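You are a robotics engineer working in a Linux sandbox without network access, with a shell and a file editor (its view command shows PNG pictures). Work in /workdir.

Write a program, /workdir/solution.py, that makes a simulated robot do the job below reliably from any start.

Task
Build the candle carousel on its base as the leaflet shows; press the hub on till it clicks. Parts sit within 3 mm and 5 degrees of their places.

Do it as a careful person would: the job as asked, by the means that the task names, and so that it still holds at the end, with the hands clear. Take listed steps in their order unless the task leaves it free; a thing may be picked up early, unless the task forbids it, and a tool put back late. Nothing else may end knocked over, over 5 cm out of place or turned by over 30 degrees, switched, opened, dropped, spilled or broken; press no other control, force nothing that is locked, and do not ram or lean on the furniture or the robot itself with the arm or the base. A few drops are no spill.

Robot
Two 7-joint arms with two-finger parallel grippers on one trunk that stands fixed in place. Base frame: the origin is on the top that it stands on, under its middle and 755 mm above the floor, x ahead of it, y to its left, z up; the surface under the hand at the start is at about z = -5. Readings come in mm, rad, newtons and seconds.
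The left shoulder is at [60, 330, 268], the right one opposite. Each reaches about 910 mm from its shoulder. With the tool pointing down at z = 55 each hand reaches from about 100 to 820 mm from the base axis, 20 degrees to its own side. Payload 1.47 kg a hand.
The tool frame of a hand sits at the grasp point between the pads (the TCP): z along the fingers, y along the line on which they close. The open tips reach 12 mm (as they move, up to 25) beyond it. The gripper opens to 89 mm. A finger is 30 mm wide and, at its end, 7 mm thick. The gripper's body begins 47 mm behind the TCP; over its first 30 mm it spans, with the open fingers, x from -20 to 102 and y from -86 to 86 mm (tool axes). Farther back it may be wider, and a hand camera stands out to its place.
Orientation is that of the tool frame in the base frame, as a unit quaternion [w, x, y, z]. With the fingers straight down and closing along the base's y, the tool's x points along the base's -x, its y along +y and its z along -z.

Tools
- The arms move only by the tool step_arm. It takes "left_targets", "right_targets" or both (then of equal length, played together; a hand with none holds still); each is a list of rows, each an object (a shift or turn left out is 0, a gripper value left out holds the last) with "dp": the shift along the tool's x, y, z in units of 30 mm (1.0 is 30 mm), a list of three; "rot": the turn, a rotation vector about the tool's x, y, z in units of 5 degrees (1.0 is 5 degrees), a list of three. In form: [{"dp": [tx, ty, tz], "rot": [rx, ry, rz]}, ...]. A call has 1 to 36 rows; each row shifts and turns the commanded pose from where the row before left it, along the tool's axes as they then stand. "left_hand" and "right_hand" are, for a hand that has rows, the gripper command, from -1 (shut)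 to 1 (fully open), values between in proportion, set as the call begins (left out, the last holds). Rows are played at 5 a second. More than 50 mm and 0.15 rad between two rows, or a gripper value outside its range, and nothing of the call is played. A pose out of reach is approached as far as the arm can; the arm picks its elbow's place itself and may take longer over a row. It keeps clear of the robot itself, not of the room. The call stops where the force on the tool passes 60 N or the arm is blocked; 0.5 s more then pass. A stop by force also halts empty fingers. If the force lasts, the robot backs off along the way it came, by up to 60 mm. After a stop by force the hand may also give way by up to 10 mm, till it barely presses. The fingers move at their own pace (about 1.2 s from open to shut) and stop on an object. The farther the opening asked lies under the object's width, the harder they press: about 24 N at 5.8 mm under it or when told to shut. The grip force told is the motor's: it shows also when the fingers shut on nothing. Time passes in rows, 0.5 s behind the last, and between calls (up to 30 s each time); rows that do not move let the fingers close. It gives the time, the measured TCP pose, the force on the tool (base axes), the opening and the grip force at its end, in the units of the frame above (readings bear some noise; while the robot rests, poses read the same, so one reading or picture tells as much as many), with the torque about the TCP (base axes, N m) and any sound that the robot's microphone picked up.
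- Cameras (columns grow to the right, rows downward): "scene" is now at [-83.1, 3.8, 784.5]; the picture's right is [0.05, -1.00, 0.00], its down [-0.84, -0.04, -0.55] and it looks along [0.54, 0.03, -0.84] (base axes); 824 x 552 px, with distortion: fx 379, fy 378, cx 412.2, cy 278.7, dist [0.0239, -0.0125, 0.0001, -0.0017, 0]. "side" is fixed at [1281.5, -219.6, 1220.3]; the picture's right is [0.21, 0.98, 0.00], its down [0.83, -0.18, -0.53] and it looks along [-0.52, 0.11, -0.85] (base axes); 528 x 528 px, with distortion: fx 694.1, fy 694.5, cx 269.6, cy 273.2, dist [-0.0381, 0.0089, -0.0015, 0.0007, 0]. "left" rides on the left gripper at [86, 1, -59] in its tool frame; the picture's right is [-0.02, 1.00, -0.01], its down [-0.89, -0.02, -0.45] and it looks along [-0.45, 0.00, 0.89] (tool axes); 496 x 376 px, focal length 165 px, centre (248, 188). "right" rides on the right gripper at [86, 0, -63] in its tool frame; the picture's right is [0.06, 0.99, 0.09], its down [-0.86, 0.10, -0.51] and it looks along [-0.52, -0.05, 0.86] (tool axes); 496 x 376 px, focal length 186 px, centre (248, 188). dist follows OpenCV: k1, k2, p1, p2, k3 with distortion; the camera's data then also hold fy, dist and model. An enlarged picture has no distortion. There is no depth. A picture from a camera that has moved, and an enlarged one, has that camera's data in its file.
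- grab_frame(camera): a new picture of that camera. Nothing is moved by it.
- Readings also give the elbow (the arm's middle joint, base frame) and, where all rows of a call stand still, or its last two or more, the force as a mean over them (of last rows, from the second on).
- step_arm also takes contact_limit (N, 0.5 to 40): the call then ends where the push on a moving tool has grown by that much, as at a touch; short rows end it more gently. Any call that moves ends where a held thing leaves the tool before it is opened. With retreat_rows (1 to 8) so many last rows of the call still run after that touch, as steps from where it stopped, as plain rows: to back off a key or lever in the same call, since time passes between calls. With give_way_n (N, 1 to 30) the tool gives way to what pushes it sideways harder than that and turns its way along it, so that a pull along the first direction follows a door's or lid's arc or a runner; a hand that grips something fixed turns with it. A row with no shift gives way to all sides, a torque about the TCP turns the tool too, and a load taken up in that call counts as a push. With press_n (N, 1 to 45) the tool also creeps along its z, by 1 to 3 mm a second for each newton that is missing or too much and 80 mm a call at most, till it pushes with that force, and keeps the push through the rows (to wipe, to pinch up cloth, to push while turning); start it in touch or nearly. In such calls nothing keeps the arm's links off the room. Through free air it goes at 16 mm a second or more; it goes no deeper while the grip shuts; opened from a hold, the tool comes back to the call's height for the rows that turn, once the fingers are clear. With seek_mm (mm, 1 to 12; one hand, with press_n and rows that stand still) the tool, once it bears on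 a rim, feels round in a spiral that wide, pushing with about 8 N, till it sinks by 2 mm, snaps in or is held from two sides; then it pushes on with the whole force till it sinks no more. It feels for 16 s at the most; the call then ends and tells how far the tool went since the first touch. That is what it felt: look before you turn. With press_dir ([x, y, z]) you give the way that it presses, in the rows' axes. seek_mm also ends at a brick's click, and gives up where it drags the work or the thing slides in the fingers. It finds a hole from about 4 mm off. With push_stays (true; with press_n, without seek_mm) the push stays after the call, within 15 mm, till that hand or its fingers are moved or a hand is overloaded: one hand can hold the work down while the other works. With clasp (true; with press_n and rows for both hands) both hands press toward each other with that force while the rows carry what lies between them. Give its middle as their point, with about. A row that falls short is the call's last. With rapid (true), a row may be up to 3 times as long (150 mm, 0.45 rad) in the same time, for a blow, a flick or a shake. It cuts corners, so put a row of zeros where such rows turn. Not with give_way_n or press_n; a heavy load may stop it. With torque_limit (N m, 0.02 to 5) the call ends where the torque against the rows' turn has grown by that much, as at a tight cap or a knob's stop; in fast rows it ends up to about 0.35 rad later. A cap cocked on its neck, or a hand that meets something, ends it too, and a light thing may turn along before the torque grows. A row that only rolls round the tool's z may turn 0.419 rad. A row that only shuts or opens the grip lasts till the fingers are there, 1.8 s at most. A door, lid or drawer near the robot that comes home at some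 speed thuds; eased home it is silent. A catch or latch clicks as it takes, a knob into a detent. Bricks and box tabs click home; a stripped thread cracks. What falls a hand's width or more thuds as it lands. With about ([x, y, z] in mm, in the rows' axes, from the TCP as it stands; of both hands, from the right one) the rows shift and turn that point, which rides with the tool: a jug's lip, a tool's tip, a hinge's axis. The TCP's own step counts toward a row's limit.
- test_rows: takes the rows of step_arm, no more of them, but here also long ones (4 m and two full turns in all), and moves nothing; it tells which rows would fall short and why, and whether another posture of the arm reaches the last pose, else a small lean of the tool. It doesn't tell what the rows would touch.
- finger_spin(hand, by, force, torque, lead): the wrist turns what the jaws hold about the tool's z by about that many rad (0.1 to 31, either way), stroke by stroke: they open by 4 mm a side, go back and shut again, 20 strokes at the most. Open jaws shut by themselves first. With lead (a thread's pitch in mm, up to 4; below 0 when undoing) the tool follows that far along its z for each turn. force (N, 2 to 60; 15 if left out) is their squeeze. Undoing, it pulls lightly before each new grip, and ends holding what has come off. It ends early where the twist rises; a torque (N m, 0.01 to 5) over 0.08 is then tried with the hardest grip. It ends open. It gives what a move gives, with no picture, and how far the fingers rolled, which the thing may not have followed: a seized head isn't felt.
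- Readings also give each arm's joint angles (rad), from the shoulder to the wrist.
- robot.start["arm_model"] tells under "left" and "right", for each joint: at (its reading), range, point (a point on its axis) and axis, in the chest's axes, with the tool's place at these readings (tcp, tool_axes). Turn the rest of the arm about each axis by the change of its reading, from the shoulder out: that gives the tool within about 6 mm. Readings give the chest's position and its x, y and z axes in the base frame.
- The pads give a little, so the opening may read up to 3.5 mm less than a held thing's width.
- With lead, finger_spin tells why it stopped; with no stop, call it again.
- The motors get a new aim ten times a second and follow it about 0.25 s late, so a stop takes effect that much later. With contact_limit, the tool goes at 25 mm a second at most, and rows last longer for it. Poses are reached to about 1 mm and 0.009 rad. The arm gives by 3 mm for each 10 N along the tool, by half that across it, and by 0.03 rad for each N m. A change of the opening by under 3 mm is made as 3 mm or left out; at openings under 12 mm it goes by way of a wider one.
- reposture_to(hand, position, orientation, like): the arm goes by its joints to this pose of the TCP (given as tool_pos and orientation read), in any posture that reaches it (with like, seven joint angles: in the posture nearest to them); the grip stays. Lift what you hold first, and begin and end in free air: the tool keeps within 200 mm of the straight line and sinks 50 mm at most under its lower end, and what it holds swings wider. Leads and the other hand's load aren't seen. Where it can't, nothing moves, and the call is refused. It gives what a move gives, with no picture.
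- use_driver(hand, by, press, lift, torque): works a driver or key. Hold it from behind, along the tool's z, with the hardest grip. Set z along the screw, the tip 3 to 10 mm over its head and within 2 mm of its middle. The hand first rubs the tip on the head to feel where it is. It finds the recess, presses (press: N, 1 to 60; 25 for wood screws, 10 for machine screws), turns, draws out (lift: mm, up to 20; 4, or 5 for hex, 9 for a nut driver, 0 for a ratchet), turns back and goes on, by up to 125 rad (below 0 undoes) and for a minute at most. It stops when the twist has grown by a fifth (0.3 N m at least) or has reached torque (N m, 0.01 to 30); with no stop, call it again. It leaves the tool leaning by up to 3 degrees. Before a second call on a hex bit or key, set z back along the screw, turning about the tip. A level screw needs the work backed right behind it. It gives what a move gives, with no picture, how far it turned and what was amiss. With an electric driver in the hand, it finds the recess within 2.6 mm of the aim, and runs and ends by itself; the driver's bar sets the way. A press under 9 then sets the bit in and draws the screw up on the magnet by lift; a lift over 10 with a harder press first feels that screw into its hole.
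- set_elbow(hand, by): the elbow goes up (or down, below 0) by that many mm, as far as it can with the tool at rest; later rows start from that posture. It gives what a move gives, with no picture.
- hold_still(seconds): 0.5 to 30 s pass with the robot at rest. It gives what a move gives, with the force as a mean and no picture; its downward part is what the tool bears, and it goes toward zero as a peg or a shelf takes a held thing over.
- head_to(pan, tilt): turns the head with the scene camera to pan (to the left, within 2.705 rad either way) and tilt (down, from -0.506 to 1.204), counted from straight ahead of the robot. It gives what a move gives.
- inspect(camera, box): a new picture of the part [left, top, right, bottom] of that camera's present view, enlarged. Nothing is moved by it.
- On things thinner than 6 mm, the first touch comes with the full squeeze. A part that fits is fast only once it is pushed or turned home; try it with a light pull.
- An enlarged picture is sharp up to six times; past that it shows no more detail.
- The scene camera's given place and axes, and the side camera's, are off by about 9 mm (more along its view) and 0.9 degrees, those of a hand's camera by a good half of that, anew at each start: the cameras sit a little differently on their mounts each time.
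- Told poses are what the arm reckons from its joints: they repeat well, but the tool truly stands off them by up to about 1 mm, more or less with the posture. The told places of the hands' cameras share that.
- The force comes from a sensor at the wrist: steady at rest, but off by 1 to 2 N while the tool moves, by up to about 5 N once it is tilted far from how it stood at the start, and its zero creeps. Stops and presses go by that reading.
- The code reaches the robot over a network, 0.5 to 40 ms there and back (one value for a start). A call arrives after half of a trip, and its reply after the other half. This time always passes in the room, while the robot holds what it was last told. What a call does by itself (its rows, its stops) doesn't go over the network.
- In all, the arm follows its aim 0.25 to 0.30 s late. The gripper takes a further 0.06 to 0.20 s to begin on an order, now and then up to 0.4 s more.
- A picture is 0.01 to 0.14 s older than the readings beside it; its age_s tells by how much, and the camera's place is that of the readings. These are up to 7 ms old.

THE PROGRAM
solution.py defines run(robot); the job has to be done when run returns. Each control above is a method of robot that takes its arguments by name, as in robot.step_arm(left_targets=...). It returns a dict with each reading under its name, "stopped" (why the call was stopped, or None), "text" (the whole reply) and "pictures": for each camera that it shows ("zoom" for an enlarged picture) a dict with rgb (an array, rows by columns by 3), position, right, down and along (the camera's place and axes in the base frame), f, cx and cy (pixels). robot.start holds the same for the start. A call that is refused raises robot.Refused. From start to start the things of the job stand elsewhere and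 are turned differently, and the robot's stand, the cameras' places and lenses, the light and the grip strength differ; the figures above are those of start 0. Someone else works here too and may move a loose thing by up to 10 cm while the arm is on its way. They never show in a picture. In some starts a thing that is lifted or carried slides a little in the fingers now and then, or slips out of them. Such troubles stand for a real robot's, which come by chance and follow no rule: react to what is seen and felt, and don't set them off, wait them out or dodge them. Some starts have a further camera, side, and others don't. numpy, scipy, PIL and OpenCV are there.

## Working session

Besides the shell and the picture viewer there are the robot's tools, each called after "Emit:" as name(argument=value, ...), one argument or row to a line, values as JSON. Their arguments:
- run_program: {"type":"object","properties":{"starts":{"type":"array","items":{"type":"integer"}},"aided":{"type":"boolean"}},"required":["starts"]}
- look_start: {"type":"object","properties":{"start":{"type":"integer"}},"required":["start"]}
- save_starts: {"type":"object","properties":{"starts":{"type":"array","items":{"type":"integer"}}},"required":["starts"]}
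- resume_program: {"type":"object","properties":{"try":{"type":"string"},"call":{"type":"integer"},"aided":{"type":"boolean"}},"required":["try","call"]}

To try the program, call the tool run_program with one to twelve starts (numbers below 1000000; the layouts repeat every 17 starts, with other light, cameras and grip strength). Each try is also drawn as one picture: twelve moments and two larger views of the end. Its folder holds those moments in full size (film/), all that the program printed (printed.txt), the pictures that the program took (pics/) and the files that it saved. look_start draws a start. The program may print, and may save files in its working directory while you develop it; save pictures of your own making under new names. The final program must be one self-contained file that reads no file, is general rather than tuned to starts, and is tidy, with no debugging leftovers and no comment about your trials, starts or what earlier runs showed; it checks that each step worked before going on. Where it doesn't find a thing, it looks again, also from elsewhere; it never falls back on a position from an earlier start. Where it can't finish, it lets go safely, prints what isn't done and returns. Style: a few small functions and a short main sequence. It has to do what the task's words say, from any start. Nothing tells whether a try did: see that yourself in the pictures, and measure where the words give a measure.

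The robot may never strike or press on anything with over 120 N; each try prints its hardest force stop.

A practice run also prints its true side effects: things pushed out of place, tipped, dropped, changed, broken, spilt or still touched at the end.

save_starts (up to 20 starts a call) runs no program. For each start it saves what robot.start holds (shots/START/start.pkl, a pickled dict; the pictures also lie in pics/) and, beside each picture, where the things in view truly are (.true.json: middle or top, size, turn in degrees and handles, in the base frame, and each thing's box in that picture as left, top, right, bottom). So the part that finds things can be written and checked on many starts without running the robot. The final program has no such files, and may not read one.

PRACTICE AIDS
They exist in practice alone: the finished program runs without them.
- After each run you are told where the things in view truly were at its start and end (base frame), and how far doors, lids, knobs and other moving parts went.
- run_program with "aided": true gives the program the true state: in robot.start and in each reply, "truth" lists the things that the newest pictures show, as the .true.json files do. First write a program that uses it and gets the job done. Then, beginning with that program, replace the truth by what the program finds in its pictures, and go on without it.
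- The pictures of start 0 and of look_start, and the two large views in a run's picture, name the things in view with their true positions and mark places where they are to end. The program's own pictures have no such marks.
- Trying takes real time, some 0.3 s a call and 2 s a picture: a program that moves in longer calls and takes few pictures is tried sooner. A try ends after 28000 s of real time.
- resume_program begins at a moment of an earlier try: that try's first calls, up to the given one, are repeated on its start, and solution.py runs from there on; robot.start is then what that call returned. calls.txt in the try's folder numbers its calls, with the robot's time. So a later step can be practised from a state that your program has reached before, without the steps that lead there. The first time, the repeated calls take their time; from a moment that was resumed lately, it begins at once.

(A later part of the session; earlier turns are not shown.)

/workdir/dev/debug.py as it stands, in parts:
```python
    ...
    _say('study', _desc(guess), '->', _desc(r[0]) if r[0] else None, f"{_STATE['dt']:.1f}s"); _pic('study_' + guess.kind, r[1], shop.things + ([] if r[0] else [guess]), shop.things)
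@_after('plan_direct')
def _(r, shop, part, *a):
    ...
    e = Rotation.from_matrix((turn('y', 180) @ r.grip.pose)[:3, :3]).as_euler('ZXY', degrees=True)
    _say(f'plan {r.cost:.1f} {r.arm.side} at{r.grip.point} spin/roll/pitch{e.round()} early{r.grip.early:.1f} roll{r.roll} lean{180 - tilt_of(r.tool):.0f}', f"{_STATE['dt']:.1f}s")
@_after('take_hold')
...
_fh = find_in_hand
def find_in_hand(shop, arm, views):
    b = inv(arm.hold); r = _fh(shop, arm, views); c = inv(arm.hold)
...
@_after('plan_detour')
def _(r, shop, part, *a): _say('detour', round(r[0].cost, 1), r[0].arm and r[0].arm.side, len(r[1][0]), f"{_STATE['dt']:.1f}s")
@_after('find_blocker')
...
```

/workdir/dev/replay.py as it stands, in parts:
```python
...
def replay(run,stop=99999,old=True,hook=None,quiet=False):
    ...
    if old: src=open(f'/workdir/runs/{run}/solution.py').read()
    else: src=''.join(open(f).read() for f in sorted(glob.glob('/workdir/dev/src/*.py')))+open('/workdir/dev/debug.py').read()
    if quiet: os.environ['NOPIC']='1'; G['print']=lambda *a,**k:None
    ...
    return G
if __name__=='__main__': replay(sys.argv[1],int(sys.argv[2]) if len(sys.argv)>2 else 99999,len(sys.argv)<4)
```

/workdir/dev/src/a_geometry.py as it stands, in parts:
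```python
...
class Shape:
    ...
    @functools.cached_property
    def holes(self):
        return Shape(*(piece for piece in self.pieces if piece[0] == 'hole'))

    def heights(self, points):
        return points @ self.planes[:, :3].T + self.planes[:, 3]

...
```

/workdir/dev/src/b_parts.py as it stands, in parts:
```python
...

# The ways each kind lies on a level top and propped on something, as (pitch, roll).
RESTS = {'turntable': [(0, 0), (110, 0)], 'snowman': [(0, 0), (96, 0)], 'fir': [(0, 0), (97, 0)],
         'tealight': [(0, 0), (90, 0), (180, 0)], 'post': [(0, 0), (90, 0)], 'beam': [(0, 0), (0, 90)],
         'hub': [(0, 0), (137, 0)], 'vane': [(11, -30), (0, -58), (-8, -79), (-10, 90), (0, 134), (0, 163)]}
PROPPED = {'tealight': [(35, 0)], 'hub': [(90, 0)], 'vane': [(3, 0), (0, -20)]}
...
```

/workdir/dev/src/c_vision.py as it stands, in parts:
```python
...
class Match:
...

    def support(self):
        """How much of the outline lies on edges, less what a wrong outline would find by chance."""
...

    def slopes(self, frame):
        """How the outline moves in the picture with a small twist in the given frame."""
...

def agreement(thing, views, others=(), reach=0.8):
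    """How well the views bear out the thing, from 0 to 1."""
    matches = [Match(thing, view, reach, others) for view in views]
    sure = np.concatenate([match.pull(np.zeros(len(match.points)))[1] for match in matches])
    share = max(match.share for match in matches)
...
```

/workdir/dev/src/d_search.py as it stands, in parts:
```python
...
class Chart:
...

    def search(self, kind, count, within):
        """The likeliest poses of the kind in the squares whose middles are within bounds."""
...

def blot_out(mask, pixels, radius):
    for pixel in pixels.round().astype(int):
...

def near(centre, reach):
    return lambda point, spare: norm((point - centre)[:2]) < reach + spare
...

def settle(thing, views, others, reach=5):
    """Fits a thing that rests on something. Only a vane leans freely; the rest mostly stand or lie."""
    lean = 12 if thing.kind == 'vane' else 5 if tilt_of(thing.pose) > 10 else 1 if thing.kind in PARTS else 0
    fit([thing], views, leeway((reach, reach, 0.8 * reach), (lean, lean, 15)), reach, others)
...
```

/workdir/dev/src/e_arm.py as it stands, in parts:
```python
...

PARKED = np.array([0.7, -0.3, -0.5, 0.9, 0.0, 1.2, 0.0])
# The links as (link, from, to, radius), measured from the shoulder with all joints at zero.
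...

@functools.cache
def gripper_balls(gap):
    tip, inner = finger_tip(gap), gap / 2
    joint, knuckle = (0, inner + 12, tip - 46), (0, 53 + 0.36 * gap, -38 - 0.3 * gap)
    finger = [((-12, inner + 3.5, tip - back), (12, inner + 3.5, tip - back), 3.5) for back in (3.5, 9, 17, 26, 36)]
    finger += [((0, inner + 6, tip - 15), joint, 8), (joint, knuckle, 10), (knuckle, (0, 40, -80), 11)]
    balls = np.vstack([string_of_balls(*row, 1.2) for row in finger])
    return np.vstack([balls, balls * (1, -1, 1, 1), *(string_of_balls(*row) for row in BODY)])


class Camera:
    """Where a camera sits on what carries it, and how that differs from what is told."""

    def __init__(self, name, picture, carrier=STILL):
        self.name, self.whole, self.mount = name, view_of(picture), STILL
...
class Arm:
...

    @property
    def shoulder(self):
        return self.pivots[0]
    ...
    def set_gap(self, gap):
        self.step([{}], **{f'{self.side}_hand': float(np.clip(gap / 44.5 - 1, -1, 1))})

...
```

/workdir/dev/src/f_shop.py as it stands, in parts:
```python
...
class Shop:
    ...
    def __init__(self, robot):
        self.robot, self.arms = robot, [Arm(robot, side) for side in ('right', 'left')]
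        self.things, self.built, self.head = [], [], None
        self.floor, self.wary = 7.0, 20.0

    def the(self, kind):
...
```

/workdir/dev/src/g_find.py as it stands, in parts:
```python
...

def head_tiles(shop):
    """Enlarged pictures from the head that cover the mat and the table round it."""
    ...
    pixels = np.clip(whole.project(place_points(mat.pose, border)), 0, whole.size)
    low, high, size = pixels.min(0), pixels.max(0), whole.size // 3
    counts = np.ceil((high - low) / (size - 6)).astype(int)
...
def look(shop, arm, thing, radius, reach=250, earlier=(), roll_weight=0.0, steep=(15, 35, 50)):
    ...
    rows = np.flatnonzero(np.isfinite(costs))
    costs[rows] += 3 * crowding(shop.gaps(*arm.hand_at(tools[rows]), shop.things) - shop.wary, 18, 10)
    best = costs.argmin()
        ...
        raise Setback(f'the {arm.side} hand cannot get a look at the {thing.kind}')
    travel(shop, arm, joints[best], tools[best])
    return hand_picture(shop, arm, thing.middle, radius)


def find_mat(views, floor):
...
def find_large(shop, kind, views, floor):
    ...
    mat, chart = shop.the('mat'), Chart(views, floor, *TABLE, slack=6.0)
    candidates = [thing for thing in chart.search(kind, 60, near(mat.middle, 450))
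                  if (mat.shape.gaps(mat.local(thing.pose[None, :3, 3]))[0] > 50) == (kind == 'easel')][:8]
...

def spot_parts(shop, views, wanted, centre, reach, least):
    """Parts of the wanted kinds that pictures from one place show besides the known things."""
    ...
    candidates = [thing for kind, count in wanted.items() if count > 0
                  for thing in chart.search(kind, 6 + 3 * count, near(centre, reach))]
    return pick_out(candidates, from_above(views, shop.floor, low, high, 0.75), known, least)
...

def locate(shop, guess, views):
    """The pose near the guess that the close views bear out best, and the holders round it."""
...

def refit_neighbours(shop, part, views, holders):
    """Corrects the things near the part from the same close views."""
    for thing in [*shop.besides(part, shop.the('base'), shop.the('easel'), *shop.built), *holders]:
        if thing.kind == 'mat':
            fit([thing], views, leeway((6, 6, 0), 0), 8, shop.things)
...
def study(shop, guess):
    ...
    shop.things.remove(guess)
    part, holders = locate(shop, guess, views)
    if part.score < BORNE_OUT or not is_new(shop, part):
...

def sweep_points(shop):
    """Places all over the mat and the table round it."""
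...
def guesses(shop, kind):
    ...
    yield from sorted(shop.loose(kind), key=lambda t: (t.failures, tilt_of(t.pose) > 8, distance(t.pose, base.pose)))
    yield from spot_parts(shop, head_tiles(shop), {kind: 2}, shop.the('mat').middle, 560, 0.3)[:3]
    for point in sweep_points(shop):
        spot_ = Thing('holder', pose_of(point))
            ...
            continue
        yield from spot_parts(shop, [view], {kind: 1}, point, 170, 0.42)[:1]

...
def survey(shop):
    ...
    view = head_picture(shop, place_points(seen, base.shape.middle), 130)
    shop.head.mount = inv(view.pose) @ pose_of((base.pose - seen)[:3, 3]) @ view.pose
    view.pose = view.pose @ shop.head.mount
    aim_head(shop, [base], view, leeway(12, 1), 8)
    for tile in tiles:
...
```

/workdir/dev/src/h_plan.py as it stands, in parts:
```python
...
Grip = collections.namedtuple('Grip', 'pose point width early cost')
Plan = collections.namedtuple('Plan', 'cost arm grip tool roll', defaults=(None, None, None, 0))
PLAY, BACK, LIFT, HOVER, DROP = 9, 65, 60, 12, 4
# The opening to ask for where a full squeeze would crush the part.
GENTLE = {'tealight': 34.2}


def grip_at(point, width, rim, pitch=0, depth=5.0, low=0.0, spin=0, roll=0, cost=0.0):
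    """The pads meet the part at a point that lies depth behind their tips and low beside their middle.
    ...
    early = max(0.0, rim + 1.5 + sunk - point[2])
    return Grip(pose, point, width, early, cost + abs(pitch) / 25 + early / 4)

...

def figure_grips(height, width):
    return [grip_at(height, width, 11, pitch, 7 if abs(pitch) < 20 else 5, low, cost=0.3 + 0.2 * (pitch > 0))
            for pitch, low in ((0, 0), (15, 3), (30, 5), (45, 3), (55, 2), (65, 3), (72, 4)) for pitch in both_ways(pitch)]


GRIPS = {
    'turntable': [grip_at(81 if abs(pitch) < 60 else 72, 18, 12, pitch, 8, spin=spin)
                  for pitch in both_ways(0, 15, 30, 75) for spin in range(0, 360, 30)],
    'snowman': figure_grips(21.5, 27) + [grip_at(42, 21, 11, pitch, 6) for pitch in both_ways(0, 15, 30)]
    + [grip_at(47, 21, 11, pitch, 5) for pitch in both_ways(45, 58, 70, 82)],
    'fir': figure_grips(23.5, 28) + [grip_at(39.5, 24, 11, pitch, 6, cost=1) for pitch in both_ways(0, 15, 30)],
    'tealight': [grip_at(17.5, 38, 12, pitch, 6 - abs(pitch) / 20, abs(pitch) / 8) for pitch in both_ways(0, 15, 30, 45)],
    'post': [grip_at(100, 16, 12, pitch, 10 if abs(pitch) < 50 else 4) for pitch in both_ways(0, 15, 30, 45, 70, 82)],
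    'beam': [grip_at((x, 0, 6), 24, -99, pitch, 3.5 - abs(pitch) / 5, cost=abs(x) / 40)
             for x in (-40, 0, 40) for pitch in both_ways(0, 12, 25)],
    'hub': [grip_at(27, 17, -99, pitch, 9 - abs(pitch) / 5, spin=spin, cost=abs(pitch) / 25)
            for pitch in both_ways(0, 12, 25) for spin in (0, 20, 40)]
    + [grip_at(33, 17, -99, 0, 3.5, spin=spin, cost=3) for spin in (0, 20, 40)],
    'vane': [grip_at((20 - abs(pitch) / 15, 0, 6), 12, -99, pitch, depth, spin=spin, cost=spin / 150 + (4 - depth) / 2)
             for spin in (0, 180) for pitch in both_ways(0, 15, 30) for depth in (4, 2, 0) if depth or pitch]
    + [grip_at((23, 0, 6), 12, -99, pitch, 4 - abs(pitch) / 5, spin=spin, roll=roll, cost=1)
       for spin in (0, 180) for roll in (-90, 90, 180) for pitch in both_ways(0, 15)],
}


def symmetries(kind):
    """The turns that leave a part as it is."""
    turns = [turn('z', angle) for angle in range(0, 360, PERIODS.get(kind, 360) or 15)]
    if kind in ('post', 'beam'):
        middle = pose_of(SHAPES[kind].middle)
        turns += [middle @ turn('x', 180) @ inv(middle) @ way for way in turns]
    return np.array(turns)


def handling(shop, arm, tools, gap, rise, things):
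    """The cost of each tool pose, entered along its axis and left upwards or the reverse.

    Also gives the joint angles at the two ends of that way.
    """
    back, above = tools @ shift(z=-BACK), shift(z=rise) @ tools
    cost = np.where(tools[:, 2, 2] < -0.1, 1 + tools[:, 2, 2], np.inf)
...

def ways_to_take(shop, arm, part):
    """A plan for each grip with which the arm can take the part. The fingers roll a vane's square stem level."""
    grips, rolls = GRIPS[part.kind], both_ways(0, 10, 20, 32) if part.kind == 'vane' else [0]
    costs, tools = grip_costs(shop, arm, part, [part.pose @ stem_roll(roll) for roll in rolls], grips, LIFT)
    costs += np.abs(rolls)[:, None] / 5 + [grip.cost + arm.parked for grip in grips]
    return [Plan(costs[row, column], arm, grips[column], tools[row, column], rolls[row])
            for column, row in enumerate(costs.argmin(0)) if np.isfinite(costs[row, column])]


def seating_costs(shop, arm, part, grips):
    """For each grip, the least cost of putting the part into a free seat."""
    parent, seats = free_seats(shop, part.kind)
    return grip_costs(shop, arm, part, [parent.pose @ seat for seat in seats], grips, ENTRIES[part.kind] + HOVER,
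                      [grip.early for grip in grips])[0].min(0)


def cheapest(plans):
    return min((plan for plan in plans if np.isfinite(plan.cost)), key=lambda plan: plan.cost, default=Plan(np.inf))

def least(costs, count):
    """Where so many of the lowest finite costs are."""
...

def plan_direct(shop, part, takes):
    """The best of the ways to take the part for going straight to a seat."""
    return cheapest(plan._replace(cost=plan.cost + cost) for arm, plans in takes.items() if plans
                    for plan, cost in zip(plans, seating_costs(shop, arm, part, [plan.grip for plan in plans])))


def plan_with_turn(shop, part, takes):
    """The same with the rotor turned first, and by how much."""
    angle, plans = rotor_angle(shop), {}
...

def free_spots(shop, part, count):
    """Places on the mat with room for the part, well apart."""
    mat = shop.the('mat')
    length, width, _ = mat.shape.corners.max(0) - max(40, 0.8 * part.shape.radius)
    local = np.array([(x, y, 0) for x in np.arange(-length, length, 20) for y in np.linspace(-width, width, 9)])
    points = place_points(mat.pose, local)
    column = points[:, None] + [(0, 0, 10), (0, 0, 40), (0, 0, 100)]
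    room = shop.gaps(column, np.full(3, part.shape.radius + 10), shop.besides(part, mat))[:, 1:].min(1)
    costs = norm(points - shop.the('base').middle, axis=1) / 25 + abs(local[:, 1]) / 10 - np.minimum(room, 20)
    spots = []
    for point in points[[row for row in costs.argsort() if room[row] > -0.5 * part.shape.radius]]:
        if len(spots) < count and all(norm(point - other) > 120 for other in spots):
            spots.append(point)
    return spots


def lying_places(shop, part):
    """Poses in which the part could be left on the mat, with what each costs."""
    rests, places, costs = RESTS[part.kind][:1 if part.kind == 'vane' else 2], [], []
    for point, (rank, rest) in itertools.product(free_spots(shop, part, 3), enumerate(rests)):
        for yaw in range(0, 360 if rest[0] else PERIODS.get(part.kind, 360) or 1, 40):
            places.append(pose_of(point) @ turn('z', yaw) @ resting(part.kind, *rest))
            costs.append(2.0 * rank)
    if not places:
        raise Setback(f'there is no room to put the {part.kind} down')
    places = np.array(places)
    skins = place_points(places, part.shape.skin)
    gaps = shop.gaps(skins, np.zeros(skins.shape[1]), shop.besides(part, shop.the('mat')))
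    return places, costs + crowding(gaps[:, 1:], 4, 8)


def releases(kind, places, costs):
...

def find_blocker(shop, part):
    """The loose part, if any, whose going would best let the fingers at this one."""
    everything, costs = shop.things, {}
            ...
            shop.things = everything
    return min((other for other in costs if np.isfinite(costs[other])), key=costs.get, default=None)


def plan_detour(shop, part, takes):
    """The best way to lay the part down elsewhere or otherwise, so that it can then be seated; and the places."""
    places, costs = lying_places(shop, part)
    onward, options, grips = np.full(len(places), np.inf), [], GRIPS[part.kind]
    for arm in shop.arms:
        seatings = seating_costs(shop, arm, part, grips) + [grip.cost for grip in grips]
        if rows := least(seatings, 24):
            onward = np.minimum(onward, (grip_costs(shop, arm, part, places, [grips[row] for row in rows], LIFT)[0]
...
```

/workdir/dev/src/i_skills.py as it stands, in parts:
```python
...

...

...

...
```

View /workdir/dev/v.png

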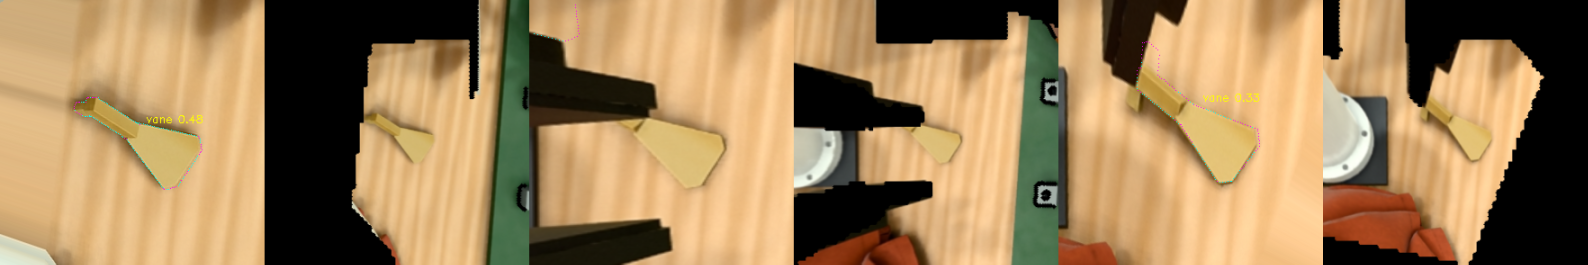

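```bash
cd /workdir/dev && python - <<'E'
from ed import *
# ---- parts
sub('b',"# The ways each kind lies on a level top","SHAPES['pegless vane'] = Shape(*SHAPES['vane'].pieces[:2])\n\n# The ways each kind lies on a level top")
sub('b',"(-10, 90), (0, 134)","(-8, 98), (0, 134)")
# ---- search
between('d',"    def search(self","def blot_out",'''    def search(self, kind, count, centre, reach, anyhow=False):
        """The likeliest poses of the kind within reach of the centre; no more than four at any one place."""
        step, found, chosen = self.slack, [], []
        side = min(50 * step, (self.view.eye[2] - self.floor) / 3)
        for x, y in itertools.product(*(np.arange(a, b, side) for a, b in zip(self.low, self.high))):
            if norm(centre[:2] - (x + side / 2, y + side / 2)) > reach + 0.7 * side:
                continue
            xs, ys = x + np.arange(0, side, step), y + np.arange(0, side, step)
            for ways in rest_poses(kind, self.slack, anyhow):
                scores = np.array([self.scores(kind, way, xs, ys) for way in ways])
                best = scores.max(0)
                for i, j in zip(*np.nonzero((best == cv2.dilate(best, np.ones((9, 9)))) & (best > 0.2))):
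                    found.append((best[i, j], shift(xs[i], ys[j], self.floor) @ ways[scores[:, i, j].argmax()]))
        for _, pose in sorted(found, key=lambda item: -item[0])[:10 * count]:
            thing = Thing(kind, pose)
            if len(chosen) < count and sum(norm(thing.middle - other.middle) < 6 * step for other in chosen) < 4:
                chosen.append(thing)
        return chosen


''')
between('d',"def near(centre","@functools.cache\ndef rough","")
between('d',"@functools.cache\ndef rest_poses","def settle",'''@functools.cache
def rest_poses(kind, slack, anyhow):
    """For each way the kind lies as a rule, or can lean anyhow, its poses all round."""
    ways = RESTS.get(kind, [(0, 0)]) + PROPPED.get(kind, [])
    if anyhow:
        ways = itertools.product(*((range(-60, 61, 20), range(-60, 91, 30)) if kind in ('vane', 'beam')
                                   else (range(0, 181, 18), [0])))
    step = min(30, np.degrees(3 * slack / SHAPES[kind].radius))
    return [[turn('z', yaw) @ resting(kind, pitch, roll)
             for yaw in np.arange(0, (360 if pitch % 180 or roll else PERIODS.get(kind, 360)) + 0.1, step)]
            for pitch, roll in ways]


''')
sub('d',"else 5 if tilt_of(thing.pose) > 10","else 9 if tilt_of(thing.pose) > 4")
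sub('c',"def agreement(thing, views, others=(), reach=0.8):",'''def support(things, views, others, reach):
    """How much of the outlines lies on edges, less what wrong outlines would find by chance."""
    return sum((Match(thing, view, reach, others).sure() - 0.3).sum() for thing in things for view in views)


def agreement(thing, views, others=(), reach=0.8):''')
between('c',"    def support(self):","    def slopes",'''    def sure(self):
        return self.pull(np.zeros(len(self.points)))[1]

''')
sub('c',"[match.pull(np.zeros(len(match.points)))[1] for match in matches]","[match.sure() for match in matches]")
# ---- find
between('g',"def head_tiles","    low, high, size =",'''def head_tiles(shop, margin=150):
    """Enlarged pictures from the head that cover the mat and so much of the table round it."""
    park(shop, *shop.arms)
    mat, whole = shop.the('mat'), shop.head.whole
    border = mat.shape.corners + np.sign(mat.shape.corners) * (margin, margin, 0)
    pixels = np.clip(whole.project(place_points(mat.pose, border)), 0, whole.size)
''')
sub('g',"shop.gaps(*arm.hand_at(tools[rows]), shop.things)","shop.gaps(*arm.hand_at(tools[rows], OPEN), shop.things)")
sub('g',"    travel(shop, arm, joints[best], tools[best])\n","    travel(shop, arm, joints[best], tools[best])\n    if arm.gap < OPEN - 5 and not arm.load:\n        arm.set_gap(OPEN)\n")
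sub('e',"PARKED = np","OPEN = 89\nPARKED = np")
sub('e',"gap / 44.5 - 1","2 * gap / OPEN - 1")
sub('g',"chart.search(kind, 60, near(mat.middle, 450))","chart.search(kind, 60, mat.middle, 450)")
sub('g',"def spot_parts(shop, views, wanted, centre, reach, least):","def spot_parts(shop, views, wanted, centre, reach, least, anyhow=False):")
sub('g',"chart.search(kind, 6 + 3 * count, near(centre, reach))","chart.search(kind, 6 + 4 * count, centre, reach, anyhow)")
between('g',"def locate","def refit_neighbours",'''def find_peg(shop, vane, views):
    """The vane or its like upside down. Only the peg tells them apart, and one that points down may be hidden."""
    def likelihood(way):
        evidence = support([way], views, shop.things, 1) - support([Thing('pegless vane', way.pose)], views, shop.things, 1)
        tip = place_points(way.pose, (0, 0, -14))
        return (max(evidence, 0) + 3 if tilt_of(way.pose) < 70 else evidence) - 6 * (tip[2] < shop.floor_at(tip) - 5)

    return max(vane, vane.copy(vane.pose @ stem_roll(180)), key=likelihood)


def find_holes(shop, part, views):
    """The round part, turned about its axis so that its holes are where they are seen."""
    ways = [part.copy(part.pose @ turn('z', angle)) for angle in range(0, PERIODS.get(part.kind, 360), 6)]
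    return max(ways, key=lambda way: support([way.holes()], views, [part, *shop.things], 2.5))


def locate(shop, guess, views, heights=(0,), anyhow=False):
    """The pose near the guess that the close views bear out best, searched for at these heights."""
    middle, candidates = guess.middle, [guess.copy()]
    for view, height in itertools.product(views, heights):
        chart = Chart([view], shop.floor_at(middle) + height, middle[:2] - 220, middle[:2] + 220)
        candidates += chart.search(guess.kind, 6, middle, 25, anyhow)
    best = max(candidates, key=lambda thing: settle(thing, views, shop.things, 9) * is_new(shop, thing))
    variants = [best.copy(best.pose @ stem_roll(roll)) for roll in ((0, 180, -25, 25) if best.kind == 'vane' else (0,))]
    best = max(variants, key=lambda thing: settle(thing, views, shop.things, 4))
    if best.kind in ('vane', 'turntable', 'hub'):
        best = (find_peg if best.kind == 'vane' else find_holes)(shop, best, views)
        settle(best, views, shop.things, 2)
    return best


''')
between('g',"def refit_neighbours","        if thing.kind == 'mat':",'''def refit_neighbours(shop, part, views):
    """Corrects the things near the part from the same close views, and adds the holders that they show."""
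    charts = [Chart([view], shop.floor, part.middle[:2] - 220, part.middle[:2] + 220) for view in views]
    holders = [holder for chart in charts for holder in chart.search('holder', 3, part.middle, 60)]
    for thing in [*shop.besides(part, shop.the('base'), shop.the('easel'), *shop.built), *holders]:
''')
between('g',"    part, holders = locate","def sweep_points",'''    part = locate(shop, guess, views)
    if part.score < 0.6:
        leaning = locate(shop, guess, views, (0, 15, 30, 45), anyhow=True)
        part = leaning if leaning.score > max(part.score, BORNE_OUT) + 0.05 else part
    if part.score < BORNE_OUT or not is_new(shop, part):
        return None, views
    part.failures = guess.failures
    shop.things.append(part)
    refit_neighbours(shop, part, views)
    return part, views


''')
sub('g',"    yield from spot_parts(shop, head_tiles(shop), {kind: 2}, shop.the('mat').middle, 560, 0.3)[:3]\n","""    tiles = head_tiles(shop, 400)
    for anyhow in False, True:
        yield from spot_parts(shop, tiles, {kind: 15}, shop.the('mat').middle, 450 if anyhow else 650, 0.3, anyhow)[:3]
""")
sub('g',"{kind: 1}, point, 170, 0.42)[:1]","{kind: 4}, point, 170, 0.42)[:1]")
sub('g',"""    shop.head.mount = inv(view.pose) @ pose_of((base.pose - seen)[:3, 3]) @ view.pose
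""","""    rays = unit(place_points(inv(view.pose), [seen[:3, 3], base.pose[:3, 3]]))
    shop.head.mount = twist(np.r_[0, 0, 0, np.cross(*rays)])
""")
sub('g',"aim_head(shop, [base], view, leeway(12, 1), 8)","aim_head(shop, [base], view, leeway((7, 7, 12), 0.9), 8)")
sub('c',"    @property\n    def middle(self):","    def holes(self):\n        return Thing(self.kind, self.pose, self.shape.holes)\n\n    @property\n    def middle(self):")
# ---- plan
sub('h',"Plan = collections.namedtuple('Plan', 'cost arm grip tool roll', defaults=(None, None, None, 0))","Plan = collections.namedtuple('Plan', 'cost arm grip tool', defaults=(None, None, None))")
sub('h',"cost + abs(pitch) / 25 + early / 4","cost + abs(pitch) / 25")
sub('h',"GENTLE = {'tealight': 34.2}\n","""GENTLE = {'tealight': 34.2}
# The rim of a seat that the pads never meet, and that of one which a grip is not meant for.
CLEAR, BARRED = -99, 999
""")
between('h',"def figure_grips","def symmetries",'''def figure_grips(height, width):
    ways = (0, 0), (15, 3), (30, 5), (45, 3), (55, 2), (65, 3), (72, 4), (92, 0)
    return [grip_at(height, width, 11, pitch, 7 if abs(pitch) < 20 else 5, low, cost=0.3 + 0.2 * (pitch > 0))
            for pitch, low in ways for pitch in both_ways(pitch)]


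def vane_grips(spin):
    """Grips by the stem, square or askew, and by the peg."""
    seating = [grip_at((20 - abs(pitch) / 15, 0, 6), 12, CLEAR, pitch, depth, spin=spin, roll=roll,
                       cost=spin / 150 + (4 - depth) / 2 + abs(roll) / 5)
               for pitch in both_ways(0, 15, 30) for roll in both_ways(0, 9, 18)
               for depth in (4, 2, 0) if depth or pitch]
    turning = [grip_at((21, 0, 6), 14, BARRED, pitch, depth, spin=spin, roll=roll, cost=abs(wrap(roll, 90)) / 8)
               for roll in both_ways(*range(30, 181, 15)) for pitch, depth in ((0, 4), (0, 2), (20, 1), (-20, 1))]
    by_peg = [grip_at((0, 0, -10), 11, BARRED, pitch, 5, min(7.5, abs(pitch) / 6), spin + 90, 180, cost=2)
              for pitch in both_ways(0, 30, 55, 70, 82, 94)]
    return seating + turning + by_peg


GRIPS = {
    'turntable': [grip_at(81 if abs(pitch) < 60 else 72, 18, 12, pitch, 8, spin=spin)
                  for pitch in both_ways(0, 15, 30, 62, 75) for spin in range(0, 360, 30)],
    'snowman': figure_grips(21.5, 27) + [grip_at(42, 21, 11, pitch, 6) for pitch in both_ways(0, 15, 30)]
    + [grip_at(47, 21, 11, pitch, 5) for pitch in both_ways(45, 58, 70, 82)]
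    + [grip_at(58, 14, BARRED, pitch, 4, 10, cost=4) for pitch in both_ways(60, 92)],
    'fir': figure_grips(23.5, 28) + [grip_at(39.5, 24, 11, pitch, 6, cost=1) for pitch in both_ways(0, 15, 30)],
    'tealight': [grip_at(17.5, 38, 12, pitch, 6 - abs(pitch) / 20, abs(pitch) / 8) for pitch in both_ways(0, 15, 30, 45)]
    + [grip_at(11 + 6 * np.cos(np.radians(pitch)), 38, BARRED, pitch, 4, 10 * np.cos(np.radians(pitch)))
       for pitch in both_ways(65, 90, 120, 135)],
    'post': [grip_at(100, 16, 12, pitch, 10 if abs(pitch) < 50 else 4) for pitch in both_ways(0, 15, 30, 45, 58, 70, 82)]
    + [grip_at(62, 16, BARRED, pitch, 4) for pitch in both_ways(90)],
    'beam': [grip_at((x, 0, 6), 24, CLEAR, pitch, 3.5 - abs(pitch) / 5, cost=abs(x) / 40)
             for x in (-40, 0, 40) for pitch in both_ways(0, 12, 25)]
    + [grip_at((x, 6, 6), 12, BARRED, 0, 4, roll=90) for x in (-30, 30)],
    'hub': [grip_at(27, 17, CLEAR, pitch, 9 - abs(pitch) / 5, spin=spin, cost=abs(pitch) / 25)
            for pitch in both_ways(0, 12, 25) for spin in (0, 20, 40)]
    + [grip_at(33, 17, CLEAR, 0, 3.5, spin=spin, cost=3) for spin in (0, 20, 40)]
    + [grip_at(8, 74, BARRED, pitch, 8, spin=spin) for pitch in both_ways(45, 70, 90, 110) for spin in range(0, 60, 12)],
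    'vane': vane_grips(0) + vane_grips(180),
}
# How each kind may be let go over the mat, as (pitch, roll, height, cost); a leaning one tips over by itself.
RELEASES = {
    'turntable': [(0, 0, 0, 0), (30, 0, 0, 6)], 'snowman': [(0, 0, 0, 0), (96, 0, 0, 6)],
    'fir': [(0, 0, 0, 0), (97, 0, 0, 6)], 'post': [(0, 0, 0, 2), (90, 0, 0, 5)],
    'tealight': [(0, 0, 0, 0), (22, 0, 2, 3), (42, 0, 2, 6), (90, 0, 0, 20)],
    'beam': [(0, 0, 0, 0), (0, 45, 3, 4)], 'hub': [(0, 0, 0, 0), (32, 0, 0, 4), (55, 0, 0, 7), (90, 0, 0, 25)],
    'vane': [(11, -30, 0, 0), (4, 0, 0, 3), (3, -50, 3, 3), (0, 20, 14, 8), (-10, -86, 0, 20), (-8, 95, 2, 26)],
}


''')
between('h',"def ways_to_take","def cheapest",'''def ways_to_take(shop, arm, part):
    """A plan for each grip with which the arm can take the part as it lies."""
    grips = GRIPS[part.kind]
    costs, tools = grip_costs(shop, arm, part, [part.pose], grips, LIFT)
    return [Plan(cost + grip.cost + arm.parked + shop.whim(part), arm, grip, tool)
            for cost, grip, tool in zip(costs[0], grips, tools[0]) if np.isfinite(cost)]


def seating_costs(shop, arm, part, grips):
    """For each grip, the least cost of putting the part into a free seat."""
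    parent, seats = free_seats(shop, part.kind)
    early, rise = np.array([grip.early for grip in grips]), ENTRIES[part.kind] + HOVER
    return grip_costs(shop, arm, part, [parent.pose @ seat for seat in seats], grips, rise, early)[0].min(0) + early / 4


''')
between('h',"def least(","def plan_with_turn",'''def plan_direct(shop, part, takes):
    """The best of the ways to take the part for going straight to a seat."""
    takes = {arm: [plan for plan in plans if plan.grip.early < ENTRIES[part.kind] - 3] for arm, plans in takes.items()}
    return cheapest(plan._replace(cost=plan.cost + cost) for arm, plans in takes.items() if plans
                    for plan, cost in zip(plans, seating_costs(shop, arm, part, [plan.grip for plan in plans])))


''')
between('h',"def free_spots","def find_blocker",'''def free_spots(shop, part, count):
    """Places on the mat with room for the part, well apart, each with its cost."""
    mat = shop.the('mat')
    length, width, _ = mat.shape.corners.max(0) - max(40, 0.8 * part.shape.radius)
    local = np.array([(x, y, 0) for x in np.arange(-length, length, 20) for y in np.linspace(-width, width, 9)])
    points = place_points(mat.pose, local)
    column, size = points[:, None] + [(0, 0, 10), (0, 0, 40), (0, 0, 100)], part.shape.radius + 20
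    room = shop.gaps(column, np.full(3, size), shop.besides(part, mat) + shop.uneven)[:, 1:].min(1)
    costs = (norm(points - shop.the('base').middle, axis=1) / 25 + abs(local[:, 1]) / 10 + np.maximum(10 - room, 0)) / 8
    spots = []
    for row in costs.argsort():
        if len(spots) < count and room[row] > -0.6 * size and all(norm(points[row] - other) > 100 for other, _ in spots):
            spots.append((points[row], costs[row]))
    return spots


def lying_places(shop, part, releases):
    """Poses in which the part could be left on the mat, with what each costs."""
    places, costs = [], []
    for (point, spot_cost), (pitch, roll, height, cost) in itertools.product(free_spots(shop, part, 3), releases):
        for yaw in range(0, 360 if pitch or roll else PERIODS.get(part.kind, 360) or 1, 40):
            places.append(shift(z=height) @ pose_of(point) @ turn('z', yaw) @ resting(part.kind, pitch, roll))
            costs.append(spot_cost + cost + shop.whim(part))
    if not places:
        raise Setback(f'there is no room to put the {part.kind} down')
    skins = place_points(np.array(places), part.shape.skin)
    gaps = shop.gaps(skins, np.zeros(skins.shape[1]), shop.besides(part, shop.the('mat')))
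    return places, costs + crowding(gaps[:, 1:], 4, 8)


''')
between('h',"def plan_detour",None,'''def plan_detour(shop, part, takes):
    """The best of the ways to take the part for laying it down elsewhere or otherwise."""
    places, costs = lying_places(shop, part, RELEASES[part.kind])
    options = []
    for plans in takes.values():
        for plan in sorted(plans, key=lambda plan: plan.cost)[:60]:
            layings = grip_costs(shop, plan.arm, part, places, [plan.grip], LIFT, DROP)[0][:, 0] + costs
            options.append(plan._replace(cost=plan.cost + min(layings.min(), 60)))
    return cheapest(options)
''')
sub('f',"        self.things, self.built, self.head = [], [], None\n        self.floor, self.wary = 7.0, 20.0\n","""        self.things, self.built, self.uneven, self.head = [], [], [], None
        self.floor, self.wary, self.dice = 7.0, 20.0, np.random.default_rng(0)

    def whim(self, part):
        \"\"\"A cost by chance, so that what has failed with a part is not tried in just the same way again.\"\"\"
        return self.dice.uniform(0, 1.5 * np.clip(part.failures - 1, 0, 3))
""")
# ---- skills
sub('i',"Thing(part.kind, part.pose, part.shape.holes) if","part.holes() if")
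between('i',"def follow_rotor","    marks = rotor_marks(shop)\n    fit",'''def follow_rotor(shop, views):
    """Finds how the rotor is turned: near how it was or, if the views do not bear that out, all round."""
    @functools.cache
    def likelihood(by):
        set_rotor(shop, before + by)
        return support(rotor_marks(shop), views, shop.things, 2.5) - min(abs(by), 60) / 10

    before = rotor_angle(shop)
    best = max(range(-18, 19, 6), key=likelihood)
    if likelihood(best) < 6 * len(rotor_marks(shop)):
        best = max(range(-180, 180, 6), key=likelihood)
    set_rotor(shop, before + best)
''')
sub('i',"def follow_carousel(shop, views, head=None, span=24):","def follow_carousel(shop, views, head=None):")
sub('i',"    if max(agreement(thing, views, shop.things) for thing in steady if thing.kind in ('base', 'beam', 'hub')) < 0.35:","    if support(steady, views, shop.things, 1) < 0:")
sub('i',"if head else views, span)","if head else views)")
sub('i',"follow_carousel(shop, tiles, span=180)","follow_carousel(shop, tiles)")
between('i',"def find_in_hand","def carry_over",'''def squared(hold, point):
    """The hold after flat faces of the part have come to lie against the pads."""
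    closing = hold[:3, 1]
    face = np.sign(closing) * (abs(closing) == abs(closing).max())
    swing = unit(np.cross(closing, face)) * np.radians(degrees_between(closing, face))
    return twist(np.r_[point, swing]) @ shift(*-point) @ hold


def held_askew(arm):
    return arm.load.kind == 'vane' and arm.gap > 13.5


def find_in_hand(shop, arm, views):
    """Measures how the part sits in the fingers, where it may have swung or slid; returns how surely."""
    part, tries = arm.load, []
    if part.kind in ('vane', 'beam') and not held_askew(arm):
        part.pose = arm.pose @ inv(squared(arm.hold, arm.grip.point))
    frame = pose_of(place_points(part.pose, arm.grip.point), arm.pose[:3, :3])
    for slide, errors, reach in ((0, leeway((0.8, 0.3, 1.2), (1, 5, 2)), 4), (0, leeway((5, 0.5, 6), (6, 15, 4)), 12),
                                 (12, leeway((5, 0.5, 6), (6, 15, 4)), 12)):
        moved = part.copy(shift(z=-slide) @ part.pose)
        fit([moved], views, errors, reach, shop.besides(part), frame)
        tries.append((agreement(moved, views, shop.besides(part), 0.4) + 0.04 * (not tries), moved.pose))
    score, part.pose = max(tries, key=lambda item: item[0])
    arm.hold = inv(part.pose) @ arm.pose
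    return score


def look_at_load(shop, arm):
    check_load(shop, arm)
    return find_in_hand(shop, arm, [hand_picture(shop, arm, arm.load.middle, arm.load.shape.radius + 25)])


def pick_up(shop, part, plan, views):
    """Takes the part and lifts it; whether it then sits in the fingers well enough to be built in."""
    arm = plan.arm
    take_hold(shop, part, plan, views)
    if part.kind == 'beam':
        shop.uneven.append(Thing('trestles', part.pose, Shape(('grey', box(-60, 60, -30, 30, -8, 0)))))
    arm.load, arm.grip, arm.hold = part, plan.grip, inv(part.pose) @ arm.pose
    arm.hold = arm.hold @ shift(y=(inv(arm.hold) @ np.r_[plan.grip.point, 1])[1])
    start = arm.pose
    if not arm.glide(shift(z=18) @ start, 4, contact_limit=15):
        arm.glide(shift(z=LIFT) @ start, 14)
    return look_at_load(shop, arm) > 0.33 and not held_askew(arm)


''')
between('i',"def lay_down","    look_at_load(shop, arm)\n    if not arm.glide(shift(z=8)",'''def lay_down(shop, arm):
    """Leaves the held part on the mat, the right way up if that can be done, else as it hangs."""
    check_load(shop, arm)
    up = -arm.hold[:3, 2]
    hanging = -np.degrees(np.arcsin(np.clip(up[0], -1, 1))), heading(up[:0:-1]), 3, 50
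    places, costs = lying_places(shop, arm.load, [*RELEASES[arm.load.kind], hanging])
    place = carry_over(shop, arm, places, LIFT, DROP, costs)
''')
between('i',"def insert(","def turn_rotor",'''def watch(shop, arm, point, radius):
    """Pictures by the hand and the head, by which the carousel and the held part are brought up to date."""
    own, head = hand_picture(shop, arm, point, radius), head_picture(shop, point, radius + 20)
    check_load(shop, arm)
    follow_carousel(shop, [own], head)
    if arm.load:
        find_in_hand(shop, arm, [own, head])
    return own, head


def hover(shop, arm, radius):
    """Brings the held part over a free seat, once more if it has shifted much; returns its pose in that seat."""
    part = arm.load
    parent, seats = free_seats(shop, part.kind)
    for _ in range(2):
        goal = carry_over(shop, arm, [parent.pose @ seat for seat in seats], ENTRIES[part.kind] + HOVER,
                          arm.grip.early + 1.5)
        seat, planned = inv(parent.pose) @ goal, goal @ arm.hold
        watch(shop, arm, (part.middle + goal[:3, 3]) / 2, radius)
        if abs(place_points(parent.pose @ seat @ arm.hold - planned, [(0, 0, 20), (0, 0, -60)])).max() < 6:
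            break
    return parent.pose @ seat


def insert(shop, arm):
    """Puts the held part into a free seat, and checks that it sits there."""
    part, arm.clicked = arm.load, False
    radius = max(70, part.shape.radius + 25)
    for ring in 0, 0.9, 1.6:
        goal = hover(shop, arm, radius)
        nudges = [(0, 0)] + [turn('z', angle)[:2, 0] * ring for angle in range(0, 360, 60) if ring]
        if lower_into(shop, arm, goal, nudges):
            watch(shop, arm, part.middle, radius)
            if part.kind == 'hub' or misfit(part, shift(z=arm.grip.early) @ goal) < 2.5:
                break
        arm.glide(shift(z=(goal @ arm.hold - arm.pose)[2, 3] + ENTRIES[part.kind] + HOVER) @ arm.pose, 5)
    else:
        raise Setback(f'the {part.kind} does not go in')
    if part.kind == 'hub':
        press_home(arm)
    let_go(arm, arm.grip.width + PLAY)
    parent, seats = free_seats(shop, part.kind)
    count_as_built(shop, part, parent, min(seats, key=lambda seat: norm(parent.pose @ seat - goal)))
    if not confirm(shop, part, watch(shop, arm, part.middle, radius)):
        raise Setback(f'the {part.kind} does not seem to sit right')


''')
between('i',"    plan, by, place = plan_direct","def missing",'''    if not any(takes.values()):
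        return set_aside(shop, find_blocker(shop, part))
    plan, by, direct = plan_direct(shop, part, takes), 0, True
    if plan.cost > 16 and kind in ROTOR and kind != 'turntable':
        turned, angle = plan_with_turn(shop, part, takes)
        plan, by = (turned._replace(cost=turned.cost + 4), angle) if turned.cost + 4 < plan.cost else (plan, 0)
    if plan.cost > 20 and (detour := plan_detour(shop, part, takes)).cost + 10 < plan.cost:
        plan, by, direct = detour, 0, False
    if by:
        turn_rotor(shop, by)
    if not pick_up(shop, part, plan, views) or not direct:
        return lay_down(shop, plan.arm)
    try:
        insert(shop, plan.arm)
    except Astray:
        refind_carousel(shop)
        insert(shop, plan.arm)


''')
sub('h',"    return min((other for other in costs if np.isfinite(costs[other])), key=costs.get, default=None)","""    if not np.isfinite(min(costs.values(), default=np.inf)):
        raise Setback(f'no grip suits the {part.kind} as it lies')
    return min(costs, key=costs.get)""")
sub('h','"""The loose part, if any, whose','"""The loose part whose')
sub('i',"tries[len(shop.built)] < 8","tries[len(shop.built)] < 12")
sub('debug.py',"round(r[0].cost, 1), r[0].arm and r[0].arm.side, len(r[1][0]), ","round(r.cost, 1), r.arm.side, r.grip.point, f'lean{180 - tilt_of(r.tool):.0f}', ")
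sub('debug.py'," roll{r.roll} lean"," lean")
sub('t7.py',"d,pl=plan_detour(shop,part,takes); print(f'(det{d.cost:.0f} r{d.roll} ","d=plan_detour(shop,part,takes); print(f'(det{d.cost:.0f} ")
E
grep -n "near(" src/*.py | grep -v postures_near; python t7.py 6
```

```text
6: tu4l sn5r fi5r te5r te6r po4r po4r be4l hu4l vainf(det9 2s @[ 702. -166.    7.]) va6r va7r va6r va5r va5r 
```

```bash
cd /workdir/dev && mkdir -p /tmp/st && cat > r4.py <<'E'
from replay import *
import sys
run=sys.argv[1]
def hook(G):
    f=G['locate']
    def sp(shop,guess,views):
        d=([(v.rgb,v.pose,v.focal,v.centre,[(b.centres,b.radii) for b in v.blockers]) for v in views],[(t.kind,t.pose,t.shape.pieces if t.kind=='mat' else None) for t in shop.things],shop.floor,(guess.kind,guess.pose))
        r=f(shop,guess,views); pickle.dump((*d,(r[0].pose,r[0].score)),open(f'/tmp/st/{run}_{G["_N"][0]:04d}.pk','wb')); return r
    G['locate']=sp
G=replay(run,int(sys.argv[2]),True,hook,True)
E
(python r4.py 022_start11 999; python r4.py 022_start8 100) & (python r4.py 022_start6 581); wait
cat > t12.py <<'E'
from lib import *
def desc(t):
    e = Rotation.from_matrix(t.pose[:3, :3]).as_euler('ZYX', degrees=True)
    return f'{t.kind} {t.middle.round()} {e.round()} s{t.score:.2f}'.replace('. ',' ').replace('  ',' ')
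def case(f):
    vs,th,floor,g,old=pickle.load(open(f,'rb'))
    shop=Shop.__new__(Shop); shop.built=[]; shop.floor=floor; shop.things=[Thing(k,p,s and Shape(*s)) for k,p,s in th]
    o=Thing(g[0],old[0]); o.score=old[1]
    return shop,Thing(*g),[View(a if a.ndim==3 else cv2.imdecode(a,1),b,f,ce,[Balls(*x) for x in bl]) for a,b,f,ce,bl in vs],o
if __name__=='__main__':
  for f in sorted(sum((glob.glob(p) for p in sys.argv[2:]),[])):
    shop,g,views,o=case(f)
    if g.kind not in sys.argv[1]: continue
    t0=time.time(); a=locate(shop,g,views); t1=time.time(); b=locate(shop,g,views,(0,15,30,45),True)
    print(f[-12:-3],desc(o),'|',desc(a)[len(g.kind):],f'{t1-t0:.0f}s |',desc(b)[len(g.kind):],f'{time.time()-t1:.0f}s')
E
python t12.py vane,turntable '/tmp/st/*start11*' > /tmp/a.txt & python t12.py vane,turntable '/tmp/st/*start[68]*'; wait; cat /tmp/a.txt
```

```text
STOP end
art8_0064 turntable [480 188 71.] [-110  0  -0.] s0.70 |  [480 188 71.] [-43  0  0.] s0.71 2s |  [480 188 71.] [-43  0  0.] s0.71 8s
rt11_0064 turntable [194 221 75.] [-145  0  -0.] s0.68 |  [194 221 75.] [-145  0  -0.] s0.68 2s |  [194 221 75.] [-145  0  -0.] s0.68 8s
rt11_0377 vane [ 472 -276  25.] [-61  3  1.] s0.78 |  [ 472 -276  25.] [-61  3  1.] s0.78 2s |  [ 472 -276  25.] [-61  3  1.] s0.78 10s
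rt11_0413 vane [ 621 -360  31.] [ -61  3 -179.] s0.83 |  [ 620 -360  25.] [-61  3  1.] s0.78 1s |  [ 620 -360  25.] [-61  3  1.] s0.78 9s
rt11_0443 vane [445 127 23.] [-121  -6 103.] s0.80 |  [445 127 23.] [-121  -6 103.] s0.80 1s |  [445 127 23.] [-121  -6 103.] s0.80 9s
rt11_0469 vane [445 123 15.] [-66  9 -28.] s0.71 |  [445 123 15.] [-66  9 -28.] s0.71 1s |  [445 123 15.] [-66  9 -28.] s0.71 10s
rt11_0483 vane [ 700 -318  31.] [ -61  3 -179.] s0.67 |  [ 700 -317  25.] [-61  3  1.] s0.65 1s |  [ 700 -317  25.] [-61  3  1.] s0.65 8s
rt11_0513 vane [304 236 18.] [-86  0 163.] s0.79 |  [304 236 18.] [-86  0 163.] s0.79 1s |  [304 236 18.] [-86  0 163.] s0.79 9s
rt11_0545 vane [356 243 19.] [-76  0 136.] s0.78 |  [356 243 19.] [-76  0 136.] s0.78 1s |  [356 243 19.] [-76  0 136.] s0.78 9s
rt11_0573 vane [347 259 19.] [-33 -0 135.] s0.74 |  [347 259 19.] [-33 -0 135.] s0.74 1s |  [347 259 19.] [-33 -0 135.] s0.74 9s
rt11_0599 vane [339 275 18.] [-30 -0 163.] s0.82 |  [339 275 18.] [-30 -0 163.] s0.82 1s |  [339 275 18.] [-30 -0 163.] s0.83 9sTraceback (most recent call last):
  File "/workdir/dev/r4.py", line 10, in <module>
    G=replay(run,int(sys.argv[2]),True,hook,True)
  File "/workdir/dev/replay.py", line 28, in replay
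    for f in glob.glob('*.jpg'): os.remove(f)
                                 ~~~~~~~~~^^^
FileNotFoundError: [Errno 2] No such file or directory: 'd0010_stock.jpg'
```

```bash
cd /workdir/dev && python - <<'E'
from ed import *
sub('debug.py',"@_after('plan_direct')",'''def _views(views): return [(cv2.imencode('.png', v.rgb)[1], v.pose, v.focal, v.centre, [(b.centres, b.radii) for b in v.blockers]) for v in views]
def _things(shop): return [(t.kind, t.pose, t.shape.pieces if t.kind == 'mat' else None) for t in shop.things]
@_after('locate')
def _(r, shop, guess, views, *a, **k):
    if a: _say('  anyhow', _desc(r))
    elif not _os.environ.get('REPLAY'): _pk.dump((_views(views), _things(shop), shop.floor, (guess.kind, guess.pose), (r.pose, r.score)), open(f'case{_N[0]:04d}.pk', 'wb'))
@_after('plan_direct')''')
sub('replay.py',"    for f in glob.glob('*.jpg'): os.remove(f)","    os.system('rm -f *.jpg')")
E
./build.sh; df -h /workdir | tail -1; du -sh ../runs
```

```text
2013 ../solution.py
/dev/vda        252G  2.7G   79G   4% /
1.1G	../runs
```

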